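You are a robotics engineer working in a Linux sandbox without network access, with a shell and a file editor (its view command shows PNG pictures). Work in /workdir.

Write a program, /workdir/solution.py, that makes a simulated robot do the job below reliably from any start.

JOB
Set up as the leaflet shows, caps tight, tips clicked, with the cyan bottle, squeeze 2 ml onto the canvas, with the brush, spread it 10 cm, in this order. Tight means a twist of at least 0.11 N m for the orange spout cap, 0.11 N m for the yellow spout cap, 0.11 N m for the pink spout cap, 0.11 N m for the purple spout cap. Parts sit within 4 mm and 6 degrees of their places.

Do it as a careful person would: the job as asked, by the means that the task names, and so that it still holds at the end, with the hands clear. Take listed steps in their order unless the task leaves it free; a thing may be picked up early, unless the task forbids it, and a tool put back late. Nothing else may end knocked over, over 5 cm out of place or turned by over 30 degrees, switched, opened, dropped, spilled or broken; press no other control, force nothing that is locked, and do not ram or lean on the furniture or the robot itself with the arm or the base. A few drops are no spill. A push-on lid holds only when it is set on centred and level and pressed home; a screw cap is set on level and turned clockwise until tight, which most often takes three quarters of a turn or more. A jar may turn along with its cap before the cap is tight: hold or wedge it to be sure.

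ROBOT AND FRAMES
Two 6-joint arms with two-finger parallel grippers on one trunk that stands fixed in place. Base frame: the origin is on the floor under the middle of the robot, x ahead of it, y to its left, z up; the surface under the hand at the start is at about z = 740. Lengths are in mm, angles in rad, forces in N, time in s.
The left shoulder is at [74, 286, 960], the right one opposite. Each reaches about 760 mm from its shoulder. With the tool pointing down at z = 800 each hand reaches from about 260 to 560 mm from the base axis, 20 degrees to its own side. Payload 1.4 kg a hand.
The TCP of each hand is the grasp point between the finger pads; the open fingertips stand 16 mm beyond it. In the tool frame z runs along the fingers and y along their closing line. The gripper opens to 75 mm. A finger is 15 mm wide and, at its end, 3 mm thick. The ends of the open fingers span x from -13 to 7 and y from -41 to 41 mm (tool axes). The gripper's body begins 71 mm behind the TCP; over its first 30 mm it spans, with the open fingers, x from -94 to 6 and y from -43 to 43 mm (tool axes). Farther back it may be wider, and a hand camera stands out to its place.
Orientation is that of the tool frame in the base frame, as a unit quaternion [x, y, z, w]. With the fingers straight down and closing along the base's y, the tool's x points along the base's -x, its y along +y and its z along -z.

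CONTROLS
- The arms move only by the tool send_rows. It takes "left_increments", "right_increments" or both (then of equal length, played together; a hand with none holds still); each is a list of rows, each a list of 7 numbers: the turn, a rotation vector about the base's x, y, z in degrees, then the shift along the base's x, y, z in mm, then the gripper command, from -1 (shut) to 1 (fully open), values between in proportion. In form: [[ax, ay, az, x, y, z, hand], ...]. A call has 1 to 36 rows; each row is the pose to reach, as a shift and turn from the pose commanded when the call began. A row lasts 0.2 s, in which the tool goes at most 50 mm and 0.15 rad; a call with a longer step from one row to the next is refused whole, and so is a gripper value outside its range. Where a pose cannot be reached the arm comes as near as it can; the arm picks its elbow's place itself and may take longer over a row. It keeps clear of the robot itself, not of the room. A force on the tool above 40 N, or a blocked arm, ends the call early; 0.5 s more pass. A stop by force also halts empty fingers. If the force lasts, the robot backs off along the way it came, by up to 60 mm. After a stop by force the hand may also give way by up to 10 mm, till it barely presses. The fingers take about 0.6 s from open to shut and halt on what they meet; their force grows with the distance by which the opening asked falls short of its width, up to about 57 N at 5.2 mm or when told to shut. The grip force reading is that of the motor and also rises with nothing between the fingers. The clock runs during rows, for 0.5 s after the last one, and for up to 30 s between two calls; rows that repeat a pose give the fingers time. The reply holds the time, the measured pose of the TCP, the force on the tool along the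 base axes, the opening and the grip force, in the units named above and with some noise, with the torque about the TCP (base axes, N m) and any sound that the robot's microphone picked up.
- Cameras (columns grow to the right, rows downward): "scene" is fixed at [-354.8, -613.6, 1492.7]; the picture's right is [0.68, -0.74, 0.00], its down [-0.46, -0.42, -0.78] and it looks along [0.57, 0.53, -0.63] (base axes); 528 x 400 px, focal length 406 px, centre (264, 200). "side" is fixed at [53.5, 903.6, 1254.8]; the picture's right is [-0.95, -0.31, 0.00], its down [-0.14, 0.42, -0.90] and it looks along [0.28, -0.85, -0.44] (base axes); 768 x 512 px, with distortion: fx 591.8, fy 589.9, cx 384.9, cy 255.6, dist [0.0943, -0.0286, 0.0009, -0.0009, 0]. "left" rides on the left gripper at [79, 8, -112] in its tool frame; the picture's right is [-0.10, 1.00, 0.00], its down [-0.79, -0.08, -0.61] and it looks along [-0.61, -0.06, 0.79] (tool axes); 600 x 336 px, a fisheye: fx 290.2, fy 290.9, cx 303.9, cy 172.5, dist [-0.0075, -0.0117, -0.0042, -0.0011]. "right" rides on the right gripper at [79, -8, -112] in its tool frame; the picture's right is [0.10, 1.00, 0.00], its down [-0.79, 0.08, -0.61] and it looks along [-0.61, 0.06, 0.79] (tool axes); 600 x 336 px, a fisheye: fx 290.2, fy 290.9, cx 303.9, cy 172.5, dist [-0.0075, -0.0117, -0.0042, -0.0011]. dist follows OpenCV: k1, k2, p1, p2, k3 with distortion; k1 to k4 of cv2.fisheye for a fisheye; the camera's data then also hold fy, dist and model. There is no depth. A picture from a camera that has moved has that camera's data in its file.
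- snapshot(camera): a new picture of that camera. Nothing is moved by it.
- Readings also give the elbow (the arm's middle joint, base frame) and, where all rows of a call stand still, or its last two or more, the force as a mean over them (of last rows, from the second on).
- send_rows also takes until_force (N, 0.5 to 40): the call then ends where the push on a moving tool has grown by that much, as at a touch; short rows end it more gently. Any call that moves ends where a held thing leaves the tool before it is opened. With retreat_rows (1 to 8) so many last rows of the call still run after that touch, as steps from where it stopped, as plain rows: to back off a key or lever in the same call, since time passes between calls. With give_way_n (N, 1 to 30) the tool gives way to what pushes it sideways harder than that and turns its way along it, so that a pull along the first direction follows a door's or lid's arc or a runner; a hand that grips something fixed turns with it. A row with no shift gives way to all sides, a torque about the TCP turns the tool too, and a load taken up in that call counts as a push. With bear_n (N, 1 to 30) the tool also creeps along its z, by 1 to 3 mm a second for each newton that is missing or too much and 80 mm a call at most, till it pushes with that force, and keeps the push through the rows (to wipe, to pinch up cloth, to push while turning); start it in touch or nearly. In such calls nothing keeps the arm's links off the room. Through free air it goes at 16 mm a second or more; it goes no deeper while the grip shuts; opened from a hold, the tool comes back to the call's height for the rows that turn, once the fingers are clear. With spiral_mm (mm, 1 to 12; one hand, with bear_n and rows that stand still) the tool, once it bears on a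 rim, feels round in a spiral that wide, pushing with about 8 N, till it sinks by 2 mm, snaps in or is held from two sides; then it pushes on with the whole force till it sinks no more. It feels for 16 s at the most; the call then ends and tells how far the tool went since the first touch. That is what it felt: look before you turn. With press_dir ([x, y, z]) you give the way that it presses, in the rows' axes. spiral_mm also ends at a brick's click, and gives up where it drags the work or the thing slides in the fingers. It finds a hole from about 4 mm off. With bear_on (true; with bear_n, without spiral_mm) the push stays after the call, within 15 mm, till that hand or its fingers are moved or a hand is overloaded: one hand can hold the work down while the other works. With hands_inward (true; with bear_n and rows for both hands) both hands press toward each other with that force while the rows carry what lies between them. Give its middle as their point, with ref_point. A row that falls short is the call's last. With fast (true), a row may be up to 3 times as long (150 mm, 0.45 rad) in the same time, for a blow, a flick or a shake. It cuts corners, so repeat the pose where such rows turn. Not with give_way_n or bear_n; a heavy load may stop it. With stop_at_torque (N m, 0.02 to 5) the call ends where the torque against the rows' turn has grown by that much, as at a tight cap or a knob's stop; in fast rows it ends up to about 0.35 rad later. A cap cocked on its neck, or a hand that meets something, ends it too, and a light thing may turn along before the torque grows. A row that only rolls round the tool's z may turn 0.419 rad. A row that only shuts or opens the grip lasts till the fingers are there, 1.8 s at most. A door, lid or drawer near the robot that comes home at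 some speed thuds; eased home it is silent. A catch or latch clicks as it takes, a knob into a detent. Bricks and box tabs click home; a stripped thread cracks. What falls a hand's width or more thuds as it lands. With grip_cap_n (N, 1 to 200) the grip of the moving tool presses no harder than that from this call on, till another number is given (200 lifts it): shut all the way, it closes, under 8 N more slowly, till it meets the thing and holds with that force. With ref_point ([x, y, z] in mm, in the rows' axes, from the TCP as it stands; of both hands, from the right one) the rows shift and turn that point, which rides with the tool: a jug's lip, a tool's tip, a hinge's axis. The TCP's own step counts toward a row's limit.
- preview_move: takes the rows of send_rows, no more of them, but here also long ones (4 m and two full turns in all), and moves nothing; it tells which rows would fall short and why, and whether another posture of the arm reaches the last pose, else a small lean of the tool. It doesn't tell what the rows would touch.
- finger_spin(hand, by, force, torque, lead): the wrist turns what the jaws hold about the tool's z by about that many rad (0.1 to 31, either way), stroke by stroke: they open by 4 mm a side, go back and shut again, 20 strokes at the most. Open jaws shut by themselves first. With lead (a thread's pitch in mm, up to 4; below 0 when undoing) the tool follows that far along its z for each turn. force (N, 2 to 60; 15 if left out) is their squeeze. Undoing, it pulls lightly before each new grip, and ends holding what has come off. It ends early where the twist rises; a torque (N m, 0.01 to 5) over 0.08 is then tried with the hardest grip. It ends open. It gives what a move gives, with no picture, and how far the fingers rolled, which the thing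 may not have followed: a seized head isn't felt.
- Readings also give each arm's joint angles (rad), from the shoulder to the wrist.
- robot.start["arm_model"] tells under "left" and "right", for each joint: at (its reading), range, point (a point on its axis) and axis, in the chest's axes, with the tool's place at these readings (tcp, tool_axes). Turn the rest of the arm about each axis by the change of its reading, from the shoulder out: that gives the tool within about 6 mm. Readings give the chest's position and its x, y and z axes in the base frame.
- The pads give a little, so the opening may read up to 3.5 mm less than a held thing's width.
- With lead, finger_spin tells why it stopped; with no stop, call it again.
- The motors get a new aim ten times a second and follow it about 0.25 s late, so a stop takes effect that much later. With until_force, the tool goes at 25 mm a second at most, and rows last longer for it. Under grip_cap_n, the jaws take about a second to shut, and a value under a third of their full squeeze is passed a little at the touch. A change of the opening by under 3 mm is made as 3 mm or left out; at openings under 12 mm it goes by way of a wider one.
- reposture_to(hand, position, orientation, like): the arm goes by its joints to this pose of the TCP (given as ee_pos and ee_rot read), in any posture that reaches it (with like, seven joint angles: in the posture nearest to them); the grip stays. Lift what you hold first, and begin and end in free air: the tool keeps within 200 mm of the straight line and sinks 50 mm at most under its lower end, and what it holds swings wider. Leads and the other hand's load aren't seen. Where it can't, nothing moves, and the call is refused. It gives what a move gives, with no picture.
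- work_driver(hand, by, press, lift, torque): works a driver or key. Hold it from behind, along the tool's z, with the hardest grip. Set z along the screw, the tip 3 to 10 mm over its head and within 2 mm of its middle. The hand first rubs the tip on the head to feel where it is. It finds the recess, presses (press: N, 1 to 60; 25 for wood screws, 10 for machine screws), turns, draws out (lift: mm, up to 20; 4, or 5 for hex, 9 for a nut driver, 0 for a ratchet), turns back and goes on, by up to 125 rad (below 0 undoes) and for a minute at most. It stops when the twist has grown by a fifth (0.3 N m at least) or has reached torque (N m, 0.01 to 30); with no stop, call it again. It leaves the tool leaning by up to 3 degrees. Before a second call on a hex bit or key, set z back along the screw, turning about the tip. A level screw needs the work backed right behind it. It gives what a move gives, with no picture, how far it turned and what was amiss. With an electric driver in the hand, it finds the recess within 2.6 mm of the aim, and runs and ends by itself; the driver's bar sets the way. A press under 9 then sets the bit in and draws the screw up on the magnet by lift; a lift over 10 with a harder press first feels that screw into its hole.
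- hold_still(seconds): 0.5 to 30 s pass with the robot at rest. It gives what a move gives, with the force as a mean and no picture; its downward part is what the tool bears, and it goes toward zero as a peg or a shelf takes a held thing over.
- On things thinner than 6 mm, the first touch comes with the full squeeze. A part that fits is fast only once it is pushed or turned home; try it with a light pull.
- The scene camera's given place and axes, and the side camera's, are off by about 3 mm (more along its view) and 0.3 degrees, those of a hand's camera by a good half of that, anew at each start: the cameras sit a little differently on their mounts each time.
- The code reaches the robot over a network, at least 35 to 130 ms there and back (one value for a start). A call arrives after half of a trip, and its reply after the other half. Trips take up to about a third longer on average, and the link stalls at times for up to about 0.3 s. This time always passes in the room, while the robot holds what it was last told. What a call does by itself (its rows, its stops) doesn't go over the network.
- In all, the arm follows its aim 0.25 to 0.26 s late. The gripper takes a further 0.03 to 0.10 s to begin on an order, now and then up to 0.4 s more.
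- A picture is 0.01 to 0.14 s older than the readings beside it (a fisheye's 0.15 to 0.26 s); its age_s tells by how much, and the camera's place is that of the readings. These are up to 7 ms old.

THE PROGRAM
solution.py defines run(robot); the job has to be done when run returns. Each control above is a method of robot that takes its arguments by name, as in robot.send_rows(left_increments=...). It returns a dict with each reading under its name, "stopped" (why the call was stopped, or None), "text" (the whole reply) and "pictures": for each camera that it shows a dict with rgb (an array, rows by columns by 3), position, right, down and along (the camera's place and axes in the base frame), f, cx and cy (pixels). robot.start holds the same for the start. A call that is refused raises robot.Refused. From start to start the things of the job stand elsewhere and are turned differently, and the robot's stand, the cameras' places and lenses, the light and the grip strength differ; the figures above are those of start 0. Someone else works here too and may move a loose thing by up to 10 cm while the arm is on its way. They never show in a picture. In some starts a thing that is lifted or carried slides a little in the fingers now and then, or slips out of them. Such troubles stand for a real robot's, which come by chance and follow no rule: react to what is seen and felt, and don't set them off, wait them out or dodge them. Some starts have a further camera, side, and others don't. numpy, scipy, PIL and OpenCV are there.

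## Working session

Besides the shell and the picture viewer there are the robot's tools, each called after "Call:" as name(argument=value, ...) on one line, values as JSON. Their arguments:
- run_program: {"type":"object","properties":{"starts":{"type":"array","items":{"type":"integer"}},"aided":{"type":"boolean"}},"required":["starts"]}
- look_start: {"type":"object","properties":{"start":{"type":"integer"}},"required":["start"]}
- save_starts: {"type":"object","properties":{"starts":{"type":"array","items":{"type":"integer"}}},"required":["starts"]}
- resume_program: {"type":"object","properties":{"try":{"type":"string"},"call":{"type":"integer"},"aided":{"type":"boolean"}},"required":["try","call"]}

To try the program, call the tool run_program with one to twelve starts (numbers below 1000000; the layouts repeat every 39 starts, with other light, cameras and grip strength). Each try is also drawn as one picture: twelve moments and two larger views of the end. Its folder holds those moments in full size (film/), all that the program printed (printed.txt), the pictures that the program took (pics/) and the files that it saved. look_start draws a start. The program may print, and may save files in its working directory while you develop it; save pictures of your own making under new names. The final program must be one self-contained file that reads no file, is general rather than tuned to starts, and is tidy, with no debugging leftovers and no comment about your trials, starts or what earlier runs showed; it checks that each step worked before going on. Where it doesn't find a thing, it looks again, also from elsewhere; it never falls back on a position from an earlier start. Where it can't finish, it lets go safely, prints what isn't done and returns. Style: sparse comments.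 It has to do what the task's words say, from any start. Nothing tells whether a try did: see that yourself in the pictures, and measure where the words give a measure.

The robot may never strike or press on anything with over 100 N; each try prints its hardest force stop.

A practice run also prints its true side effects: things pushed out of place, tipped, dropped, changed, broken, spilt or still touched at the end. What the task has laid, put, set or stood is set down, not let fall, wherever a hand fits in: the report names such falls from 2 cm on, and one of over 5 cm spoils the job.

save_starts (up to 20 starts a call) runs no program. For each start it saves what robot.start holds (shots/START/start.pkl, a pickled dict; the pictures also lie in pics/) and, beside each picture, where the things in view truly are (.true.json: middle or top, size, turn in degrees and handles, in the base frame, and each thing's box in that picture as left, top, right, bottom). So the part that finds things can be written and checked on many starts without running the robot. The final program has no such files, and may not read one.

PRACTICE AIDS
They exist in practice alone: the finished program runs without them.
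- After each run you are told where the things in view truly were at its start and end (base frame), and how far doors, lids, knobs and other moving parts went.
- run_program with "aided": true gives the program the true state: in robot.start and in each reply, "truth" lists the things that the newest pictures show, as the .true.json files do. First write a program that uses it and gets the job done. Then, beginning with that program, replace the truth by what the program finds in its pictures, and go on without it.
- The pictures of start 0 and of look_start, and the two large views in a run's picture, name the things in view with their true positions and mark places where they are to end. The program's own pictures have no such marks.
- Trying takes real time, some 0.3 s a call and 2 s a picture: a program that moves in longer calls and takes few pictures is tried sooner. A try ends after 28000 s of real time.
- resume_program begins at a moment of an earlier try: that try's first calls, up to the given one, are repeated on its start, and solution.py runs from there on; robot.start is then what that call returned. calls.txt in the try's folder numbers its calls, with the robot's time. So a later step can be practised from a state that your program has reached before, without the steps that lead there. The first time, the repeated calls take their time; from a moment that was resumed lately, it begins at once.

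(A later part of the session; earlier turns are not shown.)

```bash
cd /workdir/w; cat src/f_hands.py
```

```text
# ---------------------------------------------------------------- picking up and setting down

# Width between the fingers, height of their lowest corner, squeeze, weight.
GRIPS = {"riser": (35.5, 46.0, 25.0, 0.1), "bottle": (23.6, 97.0, 30.0, 1.0), "cap": (32.0, 2.5, 30.0, 0.0),
         "tip": (13.0, 8.0, 200.0, 0.0), "cup": (47.5, 42.0, 6.0, 0.1), "squeeze bottle": (45.0, 52.0, 2.0, 1.0),
         "canvas": (18.0, 0.0, 200.0, 1.0), "brush": (20.0, 1.5, 200.0, 0.2)}
TILTS = np.array([-16, -8, 0, 8, 16, 24, 31, 37, 42, 46, 50, 55, 60, 66, 72]) * DEG
RISE = 32.0
CANT = 5 * DEG


def holds_of(thing, tilts=TILTS):
    """Tool poses in a thing's frame, one for each tilt."""
    height = GRIPS[thing.kind][1] + 5.5 * (np.abs(np.sin(tilts)) + np.cos(tilts))
    return hand_pose(np.outer(height, (0, 0, 1)), 0.0, tilts) @ shift(0, 0, -11)


def spins_of(thing):
    return turn("z", np.arange(thing.fold) * 2 * np.pi / thing.fold)


def clear_of(thing, tool, share=1.0):
    """Where the open hand comes from and goes back to: above the thing, or behind it if it is taken from the side."""
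    if thing.kind in ("squeeze bottle", "canvas"):
        return tool @ shift(0, 0, -48 * share)
    return shift(0, 0, RISE * share) @ tool


def canted(angle):
    """Tips a riser onto its front left foot, or with a negative angle onto the right one."""
    angle = np.asarray(angle, float)[..., None]
    corner = np.where(angle < 0, (22.3, -22.3, 0), (22.3, 22.3, 0))
    return swung(np.eye(4), corner, np.cross((0, 0, 1), corner) * np.abs(angle) / norm(corner)[..., None])


class Site:
    """Where a thing is to go: a pose on a carrier, entered from above by some depth."""

    def __init__(self, carrier, local, depth=0.0, keyed=False):
        self.carrier, self.local, self.depth, self.keyed = carrier, local, depth, keyed

    @property
    def pose(self):
        return self.local if self.carrier is None else self.carrier.pose @ self.local


class Hands(World):
    """Takes things from place to place."""

    # Planning

    def rate_way(self, arm, tools, gap, without, load=False):
        """The cost of going through tool poses; their first axis runs along the way."""
        q = arm.motors(tools)
        room = joint_room(q).min(0)
        good, cost = room > 0.0, np.full(room.shape, np.inf)
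        if good.any():
            clearance = self.clearance(arm, q[:, good].reshape(-1, 6), gap, without, load, False)
            cost[good] = (crowding(clearance.reshape(len(q), -1).min(0) - 1) + (0.12 / (room[good] + 0.02)) ** 2
                          + 0.25 * (q[0, good, 4:] ** 2).sum(-1))
        return cost

    def rate(self, arm, thing, site, holds):
        """The cost of working on a thing at a site, for each hold and each spin of the thing."""
        poses = site.pose @ spins_of(thing)
        tools = poses @ holds[:, None]
        way = [tools, clear_of(thing, tools, 0.7), shift(0, 0, RISE + site.depth) @ tools]
        if thing.kind == "riser" and site.depth:
            way.append(shift(0, 0, 12) @ poses @ canted(CANT) @ holds[:, None])
        return self.rate_way(arm, np.array(way), GRIPS[thing.kind][0] + 14, (thing,)) + (np.pi - lean(tools)) ** 2

    def spots(self, thing, count):
        """Free places on the table that both arms can reach."""
        places = apply(self.tray.pose, grid(np.arange(-170, 130, 30), np.arange(-390, 391, 30), [TABLE]))
        free = np.min([other.distance(places + (0, 0, height)) for other in self.solids(thing) + self.room for height in (8, 50)], 0)
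        reach = np.max([norm(places[:, :2] - foot[:2, 3]) for foot in FEET.values()], 0)
        cost = crowding((free - 28) / 3) + (reach / 480) ** 6
        chosen = []
        while len(chosen) < count and np.isfinite(cost.min()):
            chosen.append(places[cost.argmin()])
            cost[norm(places - chosen[-1]) < 55] = np.inf
        return chosen

    def leg(self, thing, start, end):
        """The best way for one arm to take a thing from site to site: (cost, arm, hold)."""
        holds, best = holds_of(thing), (np.inf, None, None)
        for arm in self.arms:
            there = self.rate(arm, thing, end, holds).min(1)
            if there.min() < best[0]:
                cost = self.rate(arm, thing, start, holds) + there[:, None]
                tilt, spin = np.unravel_index(cost.argmin(), cost.shape)
                if cost.min() < best[0]:
                    best = cost.min(), arm, spins_of(thing)[spin] @ holds[tilt]
        return best

    def plan(self, thing, site):
        """The next move of a thing toward its site, straight or by way of a stop: (cost, arm, hold, site)."""
        start = Site(None, thing.pose)
        best = *self.leg(thing, start, site), site
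        for place in self.spots(thing, 5) if best[0] > 10 else ():
            for angle in (0, 30, 60) if thing.fold == 4 else (0,):
                stop = Site(None, shift(*place) @ turn("z", angle * DEG))
                cost, arm, hold = self.leg(thing, start, stop)
                if cost + 6 < best[0]:
                    cost += 6 + self.leg(thing, stop, site)[0]
                    best = (cost, arm, hold, stop) if cost < best[0] else best
        DEV.note("plan", thing.name, best[0], best[1] and best[1].side, "direct" if best[3] is site else best[3].pose[:2, 3], best[1] and 180 - lean(best[2]) / DEG)  # dev
        if best[1] is None:
            raise Failed(f"the {thing.name} cannot be reached")
        return best

    # Measuring

    def in_hand(self, arm, slide, swing):
        """The doubt of a held thing, which can slide and swing between the pads."""
        axes = np.kron(np.eye(2), arm.pose[:3, :3]) @ lever(arm.held.local[:3, 3] - (0, 0, 11))
        return axes @ spread((slide, 0.7, slide), (0.3, swing, 0.3)) @ axes.T

    def stack(self, thing):
        """The doubts of a thing in the rack and of those under it, the lowest first."""
        if thing is None or thing is self.tray:
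            return {}
        own = spread((1.2, 1.2, 0.3), (0.1, 0.1, 0.01)) if thing.carrier is self.tray else spread(0.2, (0.2, 0.2, 0.01))
        return {**self.stack(thing.carrier), thing: own}

    def views_of(self, arm, watched):
        return self.look_both(arm) if watched else [self.look(arm)]

    def own_sight(self, arm, view):
        """The held thing's pose in the tool frame as the hand's own camera shows it, and its covariance."""
        view = copy.copy(view)
        view.pose, view.doubt = arm.pose @ self.calibration.mount(arm.side), spread(0.01, 0.001)
        pose, covariance = track(arm.held, self.in_hand(arm, 5.0, 7.0), [view], self.standing())
        return inverse(arm.pose) @ pose, covariance

    def measure(self, arm, carrier, watched, slide=1.2, swing=0.5):
        """Measures how the held thing lies in the hand, which is as it was taken unless it has clearly slid."""
        thing, views = arm.held, self.views_of(arm, watched)
        thing.local = arm.grasp
        others, doubt, slid = self.standing(), self.in_hand(arm, slide, swing), False
        if arm.seen is not None:
            seen, covariance = self.own_sight(arm, views[-1])
            step = difference(arm.pose @ seen, arm.pose @ arm.seen)
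            slid = step @ np.linalg.solve(2 * covariance + self.in_hand(arm, 0.5, 0.5), step) > 25
            DEV.note("  own?", thing.name, step @ np.linalg.solve(2 * covariance + self.in_hand(arm, 0.5, 0.5), step), np.r_[arm.pose[:3, :3].T @ step[:3], arm.pose[:3, :3].T @ step[3:]] * D6, np.sqrt(covariance.diagonal()) * D6, "SLID" * int(slid))  # dev
            if slid:
                thing.local, arm.seen, doubt = seen @ inverse(arm.seen) @ arm.grasp, seen, doubt + 2 * covariance
        kept = fit_thing(thing, thing.pose, doubt, views, others)[0]
        pose = track(thing, self.in_hand(arm, 5.0, 7.0), views, others)[0]
        gain = likeness(thing, pose, views, others)[0] - likeness(thing, kept, views, others)[0]
        DEV.note("  both?", thing.name, gain, np.r_[arm.pose[:3, :3].T @ difference(pose, thing.pose)[:3], arm.pose[:3, :3].T @ difference(pose, thing.pose)[3:]] * D6, "SLID" * int(gain > 0.12))  # dev
        if gain > 0.12:
            thing.put(pose, arm)
        self.gauge({**self.stack(carrier), thing: doubt}, views)
        if slid or gain > 0.12:
            arm.grasp = thing.local
        DEV.note("measured", thing.name, likeness(thing, thing.pose, views, self.standing()), thing.pose[:3, 3], "lean", lean(thing.pose) / DEG, DEV.true(thing))  # dev

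    # Acting

    def pick(self, arm, thing, hold):
        width, _, squeeze, weight = GRIPS[thing.kind]
        if thing.fold > 1:
            spin = turn("z", np.arctan2(-hold[0, 1], hold[1, 1]))
            thing.local, hold = thing.local @ spin, inverse(spin) @ hold
            thing.home = None if thing.home is None else thing.home @ spin
        planned = thing.pose
        self.travel(arm, arm.motors(clear_of(thing, planned @ hold)), width + 14)
        view = self.look(arm)
        there = self.refit(thing, view, max(1.5, np.sqrt(thing.doubt[:2, :2].trace())))
        if there is False:
            there = self.refit(thing, view, 8.0, wide=True)
        DEV.draw(self, view, "pick", [thing])  # dev
        thing.lost = there is False
        step = difference(thing.pose, planned)
        self.review(view)
        if there is False or norm(step[:3]) > 10 or abs(step[5]) > 12 * DEG:
            raise Failed(f"the {thing.name} has been moved")
        tool = thing.pose @ hold
        arm.settle(clear_of(thing, tool, 0.19))
        arm.glide(clear_of(thing, tool, -0.07), 4.0)
        miss = difference(tool, arm.pose)
        DEV.note("at grasp", miss[:3], DEV.true(thing), thing.pose[:3, 3])  # dev
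        if norm(miss[:3]) < 7:
            arm.grip(0, squeeze)
        if abs(arm.gap - width + 1) > 4:
            arm.grip(width + 14)
            arm.glide(clear_of(thing, arm.target))
            thing.lost = True
            raise Failed(f"the fingers missed the {thing.name}")
        thing.home = thing.pose if thing.home is None else thing.home
        offset = (inverse(tool) @ arm.pose)[:3, 3]
        arm.take(thing, shift(-offset[0], 0, -offset[2]) @ inverse(hold))
        arm.seen = self.own_sight(arm, self.look(arm))[0]
        DEV.note("  seen", difference(arm.seen, arm.grasp) * D6)  # dev
        arm.glide(shift(0, 0, RISE) @ arm.target, force=(0, 0, weight))

    def bring(self, arm, site):
        """Carries the held thing above its site; gives the tool's pose as a function of the thing's place there."""
        thing = arm.held
        cost = self.rate(arm, thing, site, inverse(thing.local)[None])[0, :1 if site.keyed else None]
        if np.isinf(cost.min()):
            raise Failed(f"the {thing.name} cannot be brought to its place")
        spin = spins_of(thing)[cost.argmin()]

        def tool(height, x=0.0, y=0.0, cant=0.0):
            return site.pose @ spin @ shift(x, y, height) @ canted(cant) @ inverse(thing.local)

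        self.travel(arm, arm.motors(tool(site.depth + 24)))
        return tool

    def line_up(self, arm, site, watched, pose, tolerance):
        """Settles at a pose, which is a function of what has been measured, till the cameras agree."""
        for _ in range(4):
            arm.settle(pose())
            self.measure(arm, site.carrier, watched)
            DEV.note("lined up", difference(arm.pose, pose())[:3])  # dev
            if norm(difference(arm.pose, pose())[:2]) < tolerance:
                break

    def enter(self, arm, site, tool, watched, attempt):
        """Lowers a round thing lightly into the site, circling after a first attempt; tells whether it went in."""
        self.line_up(arm, site, watched, lambda: tool(site.depth + 6), 1.8)
        radius = (0, 1.8, 3.0, 4.0)[attempt % 4]
        row = np.arange(22 if radius else 12)
        height = np.interp(row, (1, 9), (site.depth + 5, max(site.depth - 12, -3)))
        circle = np.interp(row, (5, 10, 16, 20), (0, 0.6, 1, 0)) * radius * np.exp(0.9j * row)
        arm.wiggle(arm.motors(tool(height, circle.real, circle.imag)), np.interp(row, (0, len(row) - 4, len(row)), (1.2, 1.3, 0.4)))
        DEV.note("entered", attempt, difference(arm.pose, tool(0))[:3])  # dev
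        return difference(arm.pose, tool(0))[2] < max(site.depth - 7, site.depth / 2)

    def seat(self, arm, site, tool, watched, attempt):
        """Dips one foot of a riser into the frame, slides it into the corner, eases off each wall and rights it."""
        side = -1 if attempt % 2 and joint_room(arm.motors(tool(12, cant=-CANT))) > 0.02 else 1
        self.line_up(arm, site, watched, lambda: tool(site.depth + 5, -2.5, -2.5 * side, side * CANT), 2.5)
        keys = np.array([(0, 9, -2.5, -2.5, 1), (5, 1, -2.5, -2.5, 1), (10, 0, 3, 4.5, 1), (14, -0.5, -2.5, 4.5, 1), (17, -0.5, 2.5, 4.5, 1),
                         (21, -1, 2.5, -2, 0.8), (24, -1, 0.5, 1, 0.3), (28, -2, 0, 0, 0)])
        row = np.arange(29)
        height, x, y, cant = (np.interp(row, keys[:, 0], column) for column in keys.T[1:])
        arm.wiggle(arm.motors(tool(height, x, y * side, cant * side * CANT)), np.interp(row, (0, 25, 29), (1.2, 1.3, 0.4)))
        DEV.note("entered", attempt, difference(arm.pose, tool(0))[:3])  # dev
        return difference(arm.pose, tool(0))[2] < site.depth / 2

    def click(self, arm, site, tool, watched, attempt):
        """Sets a push fit on and presses it home; tells whether it snapped."""
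        x, y = [(0, 0), (0, 0), (-1.3, 0), (1.3, 0), (0, 1.3), (0, -1.3)][attempt % 6]
        self.line_up(arm, site, watched, lambda: tool(site.depth + 5, x, y), 1.3)
        arm.wiggle(arm.motors(tool(np.linspace(site.depth + 4, site.depth - 0.5, 8), x, y)), np.linspace(1.4, 0.5, 8))
        DEV.note("slipped on", attempt, difference(arm.pose, tool(0, x, y)) * D6)  # dev
        if norm(difference(arm.pose, tool(0, x, y))[:2]) > 2.2:
            return False
        for press in 14, 20:
            shares = np.array([0.04, 0.12, 0.25, 0.4, 0.55, 0.7, 0.85, 1, 1, 0.8, 0.6, 0.4, 0.2, 0])
            heights = np.interp(np.arange(len(shares)), (1, 7), (site.depth - 0.5, 0)) - press * shares / 8
            arm.play(arm.motors(tool(heights, x, y)), force=np.outer(press * shares, (0, 0, -1)), rest=1)
            miss = difference(arm.pose, tool(0, x, y))
            DEV.note("pressed", press, miss * D6)  # dev
            if "snap" in arm.heard:
                return True
            if miss[2] < 3 or norm(miss[:2]) > 3.5:
                break
        self.measure(arm, site.carrier, watched)
        miss = difference(arm.held.pose, site.pose)
        return miss[2] < 2 and norm(miss[:2]) < 2.5

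    def set_down(self, arm, site):
        thing = arm.held
        tool = self.bring(arm, site)
        watched = site.depth > 0 and self.watch(arm, site.pose[:3, 3] + (0, 0, site.depth + 18), (site.carrier,))
        self.measure(arm, site.carrier, watched)
        if site.depth:
            insert = {"riser": self.seat, "tip": self.click}.get(thing.kind, self.enter)
            for attempt in range(8):
                if insert(arm, site, tool, watched, attempt):
                    break
                arm.glide(tool(site.depth + 8))
            else:
                raise Failed(f"the {thing.name} does not go into its place")
        else:
            arm.settle(tool(6))
        arm.glide(tool(-3), 5.0, force=(0, 0, -1), rest=1)
        DEV.note("down", difference(arm.pose, tool(0)) * D6)  # dev
        self.calibration.loosen_tray(0.5, 0.1)
        place = site.pose[:3, 3] if site.depth else (*thing.pose[:2, 3], site.pose[2, 3])
        arm.forget(shift(*place) @ turn("z", heading(thing.pose)), site.carrier)
        arm.grip(GRIPS[thing.kind][0] + 12)
        arm.glide(clear_of(thing, arm.target), force=np.zeros(3))
        if site.depth:
            self.confirm(thing, site, self.views_of(arm, watched))

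    def confirm(self, thing, site, views):
        """Checks that a thing sits in its site; if not, notes where it is and fails."""
        self.gauge({**self.stack(site.carrier), thing: spread((1.5, 1.5, 2.5), (1.5, 1.5, 3 if thing.fold < 5 else 0.01))}, views)
        score, count = likeness(thing, thing.pose, views, self.standing())
        miss = difference(thing.pose, site.pose)
        DEV.note("PLACED", thing.name, score, count, miss[:3], lean(thing.pose) / DEG, DEV.true(thing))  # dev
        seated = norm(miss[:2]) < 3.5 and miss[2] < 3.2
        thing.put(shift(*thing.pose[:2, 3], site.pose[2, 3] + (0 if seated else miss[2])) @ turn("z", heading(thing.pose)), site.carrier)
        if count >= 10 and score < 0.7 * thing.convincing:
            thing.put(shift(*thing.pose[:2, 3], thing.level))
            thing.lost = True
        if thing.lost or not seated:
            raise Failed(f"the {thing.name} does not sit in its place")

    def move(self, thing, site):
        for _ in range(3):
            self.locate(thing, 1.0 if thing.kind == "tip" else 2.0)
            _, arm, hold, end = self.plan(thing, site)
            self.pick(arm, thing, hold)
            self.set_down(arm, end)
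            if end is site:
                return
        raise Failed(f"the {thing.name} cannot be brought to its place")

    # Recovering

    def put_away(self, arm):
        """Sets the held thing down where it came from, or else on a free spot."""
        thing = arm.held
        spots = [Site(None, shift(*place)) for place in self.spots(thing, 3) if thing.fold > 1]
        for site in [Site(None, thing.home, keyed=thing is self.cyan)] + spots:
            try:
                return self.set_down(arm, site)
            except Failed:
                if arm.held is None:
                    return

    def back_off(self, arm):
        """Takes the hand up, or else back, if it is close to anything."""
        if self.clearance(arm, arm.q[None], arm.gap)[0] < 12:
            if arm.held is None:
                arm.grip(arm.gap + 12)
            poses = nudged(arm.pose, np.c_[np.outer((0, 0.5, 1), -30 * arm.pose[:3, 2]) + (0, 0, 40), np.zeros((3, 3))])
            reachable = poses[joint_room(arm.motors(poses)) > 0]
            if len(reachable):
                arm.glide(reachable[0], force=np.zeros(3))

    def recover(self):
        """Leaves both hands empty and clear of the things, as far as that can be done."""
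        for arm in self.arms:
            with contextlib.suppress(Failed):
                self.back_off(arm)
                if arm.held is not None:
                    self.put_away(arm)

    def insist(self, step, *arguments):
        """Repeats a step that went wrong, after getting the hands free."""
        for remaining in reversed(range(5)):
            try:
                return step(*arguments)
            except Failed as trouble:
                DEV.note("TROUBLE", trouble)  # dev
                self.recover()
                if not remaining or any(arm.held for arm in self.arms):
                    raise

    def withdraw(self):
        """Lowers what a hand still holds till it touches, lets it go, and parks both hands."""
        for arm in self.arms:
            with contextlib.suppress(Failed):
                if arm.held is not None:
                    height = apply(arm.held.pose, arm.held.points)[:, 2].min() - TABLE
                    arm.glide(shift(0, 0, -height - 5) @ arm.target, 5.0, until_force=8)
                    arm.forget(arm.held.pose)
                    self.back_off(arm)
                self.travel(arm, PARKED[arm.side])
```

```bash
cd /workdir/w; cat src/g_job.py
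```

```text
# ---------------------------------------------------------------- the job

CAP_START, CAP_SEAT, PITCH = 103.3, 97.3, 3.0
CANVAS_LEVEL = MAT + 60.5


def canvas_holds():
    """Level tool poses in the canvas's frame that pinch its edge."""
    edges = [(side * 60, y, 90 + side * 90) for y in np.arange(-112, 113, 16) for side in (1, -1)]
    edges += [(x, side * 122, -90 * side) for x in np.arange(-48, 49, 8) for side in (1, -1)]
    x, y, azimuth, roll = np.array([(x, y, azimuth + swing, roll) for x, y, azimuth in edges
                                    for swing in range(-55, 56, 5) for roll in (90, -90)]).T
    return hand_pose(np.c_[x, y, np.full(len(x), 8.6)], azimuth * DEG, np.pi / 2) @ turn("z", roll * DEG)


def dipped(tool, angle, pivot=None):
    """Points a level tool downward by an angle, about the middle of its pads or another pivot."""
    pivot = apply(tool, (0, 0, 8))[..., 0, :] if pivot is None else pivot
    return swung(tool, pivot, np.cross((0, 0, 1), tool[..., :3, 2]) * np.asarray(angle)[..., None])


class Job(Hands):
    canvas_dip = 0.0

    def place_riser(self, k):
        site = Site(self.tray, shift(*FRAMES[k], MAT), 5.0)
        waiting = self.risers[k:]
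        waiting.sort(key=lambda riser: -1 if riser.carrier else np.inf if riser.lost else self.leg(riser, Site(None, riser.pose), site)[0])
        self.risers[k:] = waiting
        self.move(waiting[0], site)

    def least_dip(self, arm, pose, holds):
        """For each hold on the canvas, how far the hand must point downward to reach it, and at what further cost."""
        dips, costs = np.full((2, len(holds)), np.inf)
        for dip in np.array([0, 3, 5, 7, 10, 13, 16, 20, 24, 28]) * DEG:
            left = np.isinf(dips)
            tools = dipped(pose @ holds[left], dip)
            cost = self.rate_way(arm, np.array([tools, clear_of(self.canvas, tools), shift(0, 0, 35) @ tools]), 36, (self.canvas,))
            dips[left], costs[left] = np.where(cost < 9, dip, np.inf), cost
        return dips, costs

    def place_canvas(self):
        canvas, arm, allowance = self.canvas, self.arms[0], np.zeros(2)
        self.locate(canvas, 0.0)
        for attempt in range(5):
            if canvas.carrier is self.tray and self.canvas_miss() < 2.6 + 0.2 * attempt:
                return
            self.take_canvas(arm)
            self.lay_canvas(arm, allowance)
            allowance = np.clip(allowance - 0.7 * canvas.local[:2, 3], -8, 8)
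        if self.canvas_miss() > 3.6:
            raise Failed("the canvas does not lie in its place")

    def canvas_miss(self):
        return max(norm(self.canvas.local[:2, 3]), abs(heading(self.canvas.local)) / DEG)

    def take_canvas(self, arm):
        canvas, holds = self.canvas, canvas_holds()
        body = np.vstack([HAND_BALLS, np.r_[MOUNTS[arm.side][:3, 3], 18]])
        holds = holds[(canvas.distance(apply(holds, body[:, :3]), np.eye(4)) - body[:, 3]).min(1) > 10]
        end_dips, end_costs = self.least_dip(arm, self.tray.pose @ shift(0, 0, CANVAS_LEVEL), holds)
        holds, end_dips, end_costs = (rows[np.isfinite(end_dips)] for rows in (holds, end_dips, end_costs))
        dips, costs = self.least_dip(arm, canvas.pose, holds)
        costs += end_costs + (dips / (6 * DEG)) ** 2 + end_dips / DEG
        if not np.isfinite(costs).any():
            raise Failed("the canvas cannot be reached")
        hold, dip, self.canvas_dip = (rows[costs.argmin()] for rows in (holds, dips, end_dips))
        DEV.note("canvas hold", hold[:2, 3], np.arctan2(hold[1, 2], hold[0, 2]) / DEG, hold[2, 1], dip / DEG, self.canvas_dip / DEG, costs.min())  # dev

        planned = canvas.pose
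        tool = dipped(planned @ hold, dip)
        self.travel(arm, arm.motors(clear_of(canvas, tool)), 44)
        DEV.draw(self, self.look(arm), "canvas pick", [canvas])  # dev
        arm.settle(clear_of(canvas, tool, 0.6))
        arm.wiggle(arm.motors(tool @ shift(0, 0, np.linspace(-24, 0, 8))), np.linspace(1.3, 0.6, 8))
        DEV.note("at grasp", difference(tool, arm.pose) * D6)  # dev
        arm.grip(0, GRIPS["canvas"][2])
        DEV.note("gripped", difference(tool, arm.pose) * D6)  # dev
        if abs(arm.gap - GRIPS["canvas"][0] + 1) > 4:
            arm.grip(44)
            arm.glide(clear_of(canvas, arm.target), 8.0)
            raise Failed("the fingers missed the canvas")
        arm.take(canvas, inverse(hold))
        sunk = planned[2, 3] - apply(arm.target @ canvas.local, canvas.points)[:, 2].min()
        arm.glide(shift(0, 0, sunk + 25) @ arm.target, force=(0, 0, GRIPS["canvas"][3]))

    def lay_canvas(self, arm, allowance):
        """Sets the far edge of the canvas on the risers and lets the near one down."""
        canvas, dip = self.canvas, self.canvas_dip

        def level():
            """A canvas that is let down from a slant slides a little away from the hand."""
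            tool = self.tray.pose @ shift(*allowance, CANVAS_LEVEL) @ inverse(canvas.local)
            return shift(*tool[:2, 2] * -9 * dip) @ tool

        corners = apply(self.tray.pose, grid((-58, 58), (-121, 121), [CANVAS_LEVEL]))
        pivot = corners[(corners @ level()[:3, 2]).argmax()]

        def slanted(height):
            return shift(0, 0, height) @ dipped(level(), dip, pivot)

        self.travel(arm, arm.motors(slanted(30)))
        self.watch(arm, apply(canvas.pose, canvas.middle)[0], (), False)
        self.measure(arm, self.tray, True, 3.0, 3.0)
        arm.grasp = canvas.local
        for _ in range(3):
            arm.settle(slanted(8))
            self.measure(arm, self.tray, True, 1.5, 1.0)
            DEV.note("canvas miss", difference(arm.pose, slanted(8)) * D6)  # dev
            if norm(difference(arm.pose, slanted(8))[:2]) < 1.5:
                break
        arm.wiggle(arm.motors(slanted(np.linspace(7, -2, 7))), np.linspace(1.2, 0.6, 7))
        DEV.note("touched", difference(arm.pose, slanted(0)) * D6)  # dev
        DEV.draw(self, self.look(self.other(arm)), "touched", [canvas])  # dev
        share = np.linspace(0, 1, 11)[1:]
        tools = dipped(dipped(level(), dip * (1 - share), pivot), dip * share)
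        arm.forget(self.tray.pose @ shift(0, 0, CANVAS_LEVEL), self.tray)
        canvas.level = CANVAS_LEVEL
        arm.play(arm.motors(tools), np.interp(share, (0, 0.3, 0.6, 1), (13, 21, 27, 36)), np.zeros(3), rest=1)
        DEV.draw(self, self.look(self.other(arm)), "lowered", [canvas])  # dev
        arm.glide(clear_of(canvas, arm.target), 8.0)
        self.check_canvas(self.look(self.other(arm)))

    def check_canvas(self, view):
        canvas = self.canvas
        if not self.refit(canvas, view, 5.0, wide=True):
            raise Failed("the canvas is not on the risers")
        self.gauge({canvas: spread((3, 3, 0.5), (0.3, 0.3, 2))}, [view])
        canvas.local = shift(*canvas.local[:2, 3], CANVAS_LEVEL) @ turn("z", heading(canvas.local))
        DEV.note("PLACED canvas", difference(canvas.local, shift(0, 0, CANVAS_LEVEL)) * D6, DEV.true(canvas), self.tray.pose[:2, 3])  # dev

    def put_away(self, arm):
        if arm.held is self.canvas:
            self.lay_canvas(arm, np.zeros(2))
        else:
            super().put_away(arm)

    def place_bottle(self, k):
        self.move(self.bottles[k], Site(self.tray, shift(*HOLES[k], MAT), RACK_TOP - MAT))

    def sweep(self, cap):
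        """The best arm and hold for turning a cap, and the angles between which the hand can swing about it."""
        holds, best = holds_of(cap), (-np.inf,)
        seat = Site(cap.carrier, shift(0, 0, CAP_SEAT), -12)
        for arm in self.arms:
            for hold, tilt, free in zip(holds, TILTS, self.rate(arm, cap, seat, holds) < 9):
                for first in np.flatnonzero(free & ~np.roll(free, 1)):
                    span = 10 * (np.roll(free, -first).argmin() - 1)
                    merit = np.log(min(span, 170) + 1) - 1.5 * tilt ** 2
                    if merit > best[0]:
                        best = merit, arm, hold, 10 * first * DEG, (10 * first + span) * DEG
        if len(best) < 2 or best[3] == best[4]:
            raise Failed(f"the {cap.name} cannot be turned")
        DEV.note("sweep", best[1].side, 180 - lean(best[2]) / DEG, best[3] / DEG, best[4] / DEG)  # dev
        return best[1:]

    def cap_height(self, arm, cap):
        self.gauge({**self.stack(cap.carrier), cap: spread((0.3, 0.3, 2.5), (0.5, 0.5, 0.01))}, [self.look(arm)])
        cap.local = shift(0, 0, cap.local[2, 3])
        DEV.note("cap height", cap.local[2, 3])  # dev
        return cap.local[2, 3]

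    def stroke(self, arm, tool, start, end, press, hard):
        """Grips the cap, turns it while pressing the bottle down so that it stays, lets go and swings back."""
        count = int(np.ceil(abs(end - start) / 0.12))
        if hard:
            angles, loads = np.linspace(start, end, 9), np.interp(np.arange(9), (0, 2, 6), (0, 0.5, 1))
        else:
            angles, loads = np.r_[start, start, np.linspace(start, end, count + 1)], np.r_[0, 0.6, np.ones(count + 1)]
        back = end + (start - end) * ramp(abs(end - start), 0.13)
        easing = np.array([0.7, 0.35, 0] if hard else [0.4, 0])
        turning = len(angles)
        openings = np.r_[np.zeros(turning + len(easing) + 1), np.full(len(back) + 1, 45)]
        angles, loads = np.r_[angles, np.full(len(easing) + 2, end), back], press * np.r_[loads, easing, np.zeros(len(back) + 2)]
        path, forces, twist = arm.motors(tool(angles, -loads / 6)), np.outer(loads, (0, 0, -1)), 0.0
        cut = turning if hard else len(path)
        through = arm.play(path[:cut], openings[:cut], forces[:cut], grip_cap_n=200)
        if through and hard:
            lag = arm.aim - arm.q - arm.bias - arm.windup(arm.goal, arm.force)
            twist = (lag[5] - FRICTION[5]) * STIFFNESS[5] / -arm.pose[2, 2]
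            DEV.note("TWIST", press, twist, lag * STIFFNESS, arm.gap)  # dev
            through = arm.play(path[cut:], openings[cut:], forces[cut:])
        if not through:
            arm.grip(45)
            arm.glide(tool(start, 1), 24.0)
            arm.settle(tool(start, 1))
        return twist

    def screw(self, k):
        cap = self.caps[k]
        if cap.carrier is not self.bottles[k] or cap.lost:
            self.set_cap(k)
        arm, hold, low, high = self.sweep(cap)
        base = cap.carrier.pose

        def tool(angle, height=0.0):
            return shift(*cap.pose[:3, 3]) @ shift(0, 0, height) @ turn("z", heading(base) + angle) @ hold

        self.travel(arm, arm.motors(tool(high, 24)), 45)
        self.look(arm)
        arm.settle(tool(high, 1))
        for _ in range(4):
            above = self.cap_height(arm, cap) - CAP_SEAT
            angle = np.clip(above + 0.7, 0.3, 4.0) / PITCH * 2 * np.pi
            count = int(np.ceil(angle / (high - low)))
            for _ in range(count):
                self.stroke(arm, tool, high, high - angle / count, 8, False)
                cap.local = shift(0, 0, max(cap.local[2, 3] - PITCH * angle / count / (2 * np.pi), CAP_SEAT))
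            self.calibration.loosen_tray(1.0, 0.2)
            if above < 3.3:
                break
        DEV.truth(self, cap)  # dev
        middle, half = (low + high) / 2, min((high - low) / 2, 22 * DEG)
        arm.play(arm.motors(tool(np.linspace(high, middle + half, 2 + int((high - middle - half) / 0.12)))))
        give = norm(difference(*links(arm.goal + np.array([arm.windup(arm.goal, np.array([0, 0, -1.0])), np.zeros(6)]))[-1])[:3])
        DEV.note("give", give)  # dev
        for _ in range(3):
            self.stroke(arm, tool, middle + half, middle - half, min(22, 195 / give), True)
            DEV.truth(self, cap)  # dev
        above = self.cap_height(arm, cap) - CAP_SEAT
        arm.glide(tool(middle + half, RISE))
        if above > 1.3:
            raise Failed(f"the {cap.name} does not go down its thread")
        cap.local = shift(0, 0, CAP_SEAT)

    def set_cap(self, k):
        self.move(self.caps[k], Site(self.bottles[k], shift(0, 0, CAP_START), 110 - CAP_START))

    def fit_tip(self, k):
        self.move(self.tips[k], Site(self.caps[k], shift(0, 0, 29.5), 10.5))

    def place_cup(self):
        self.move(self.cup, Site(self.tray, shift(*HOLES[4], MAT), RACK_TOP - MAT))
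```

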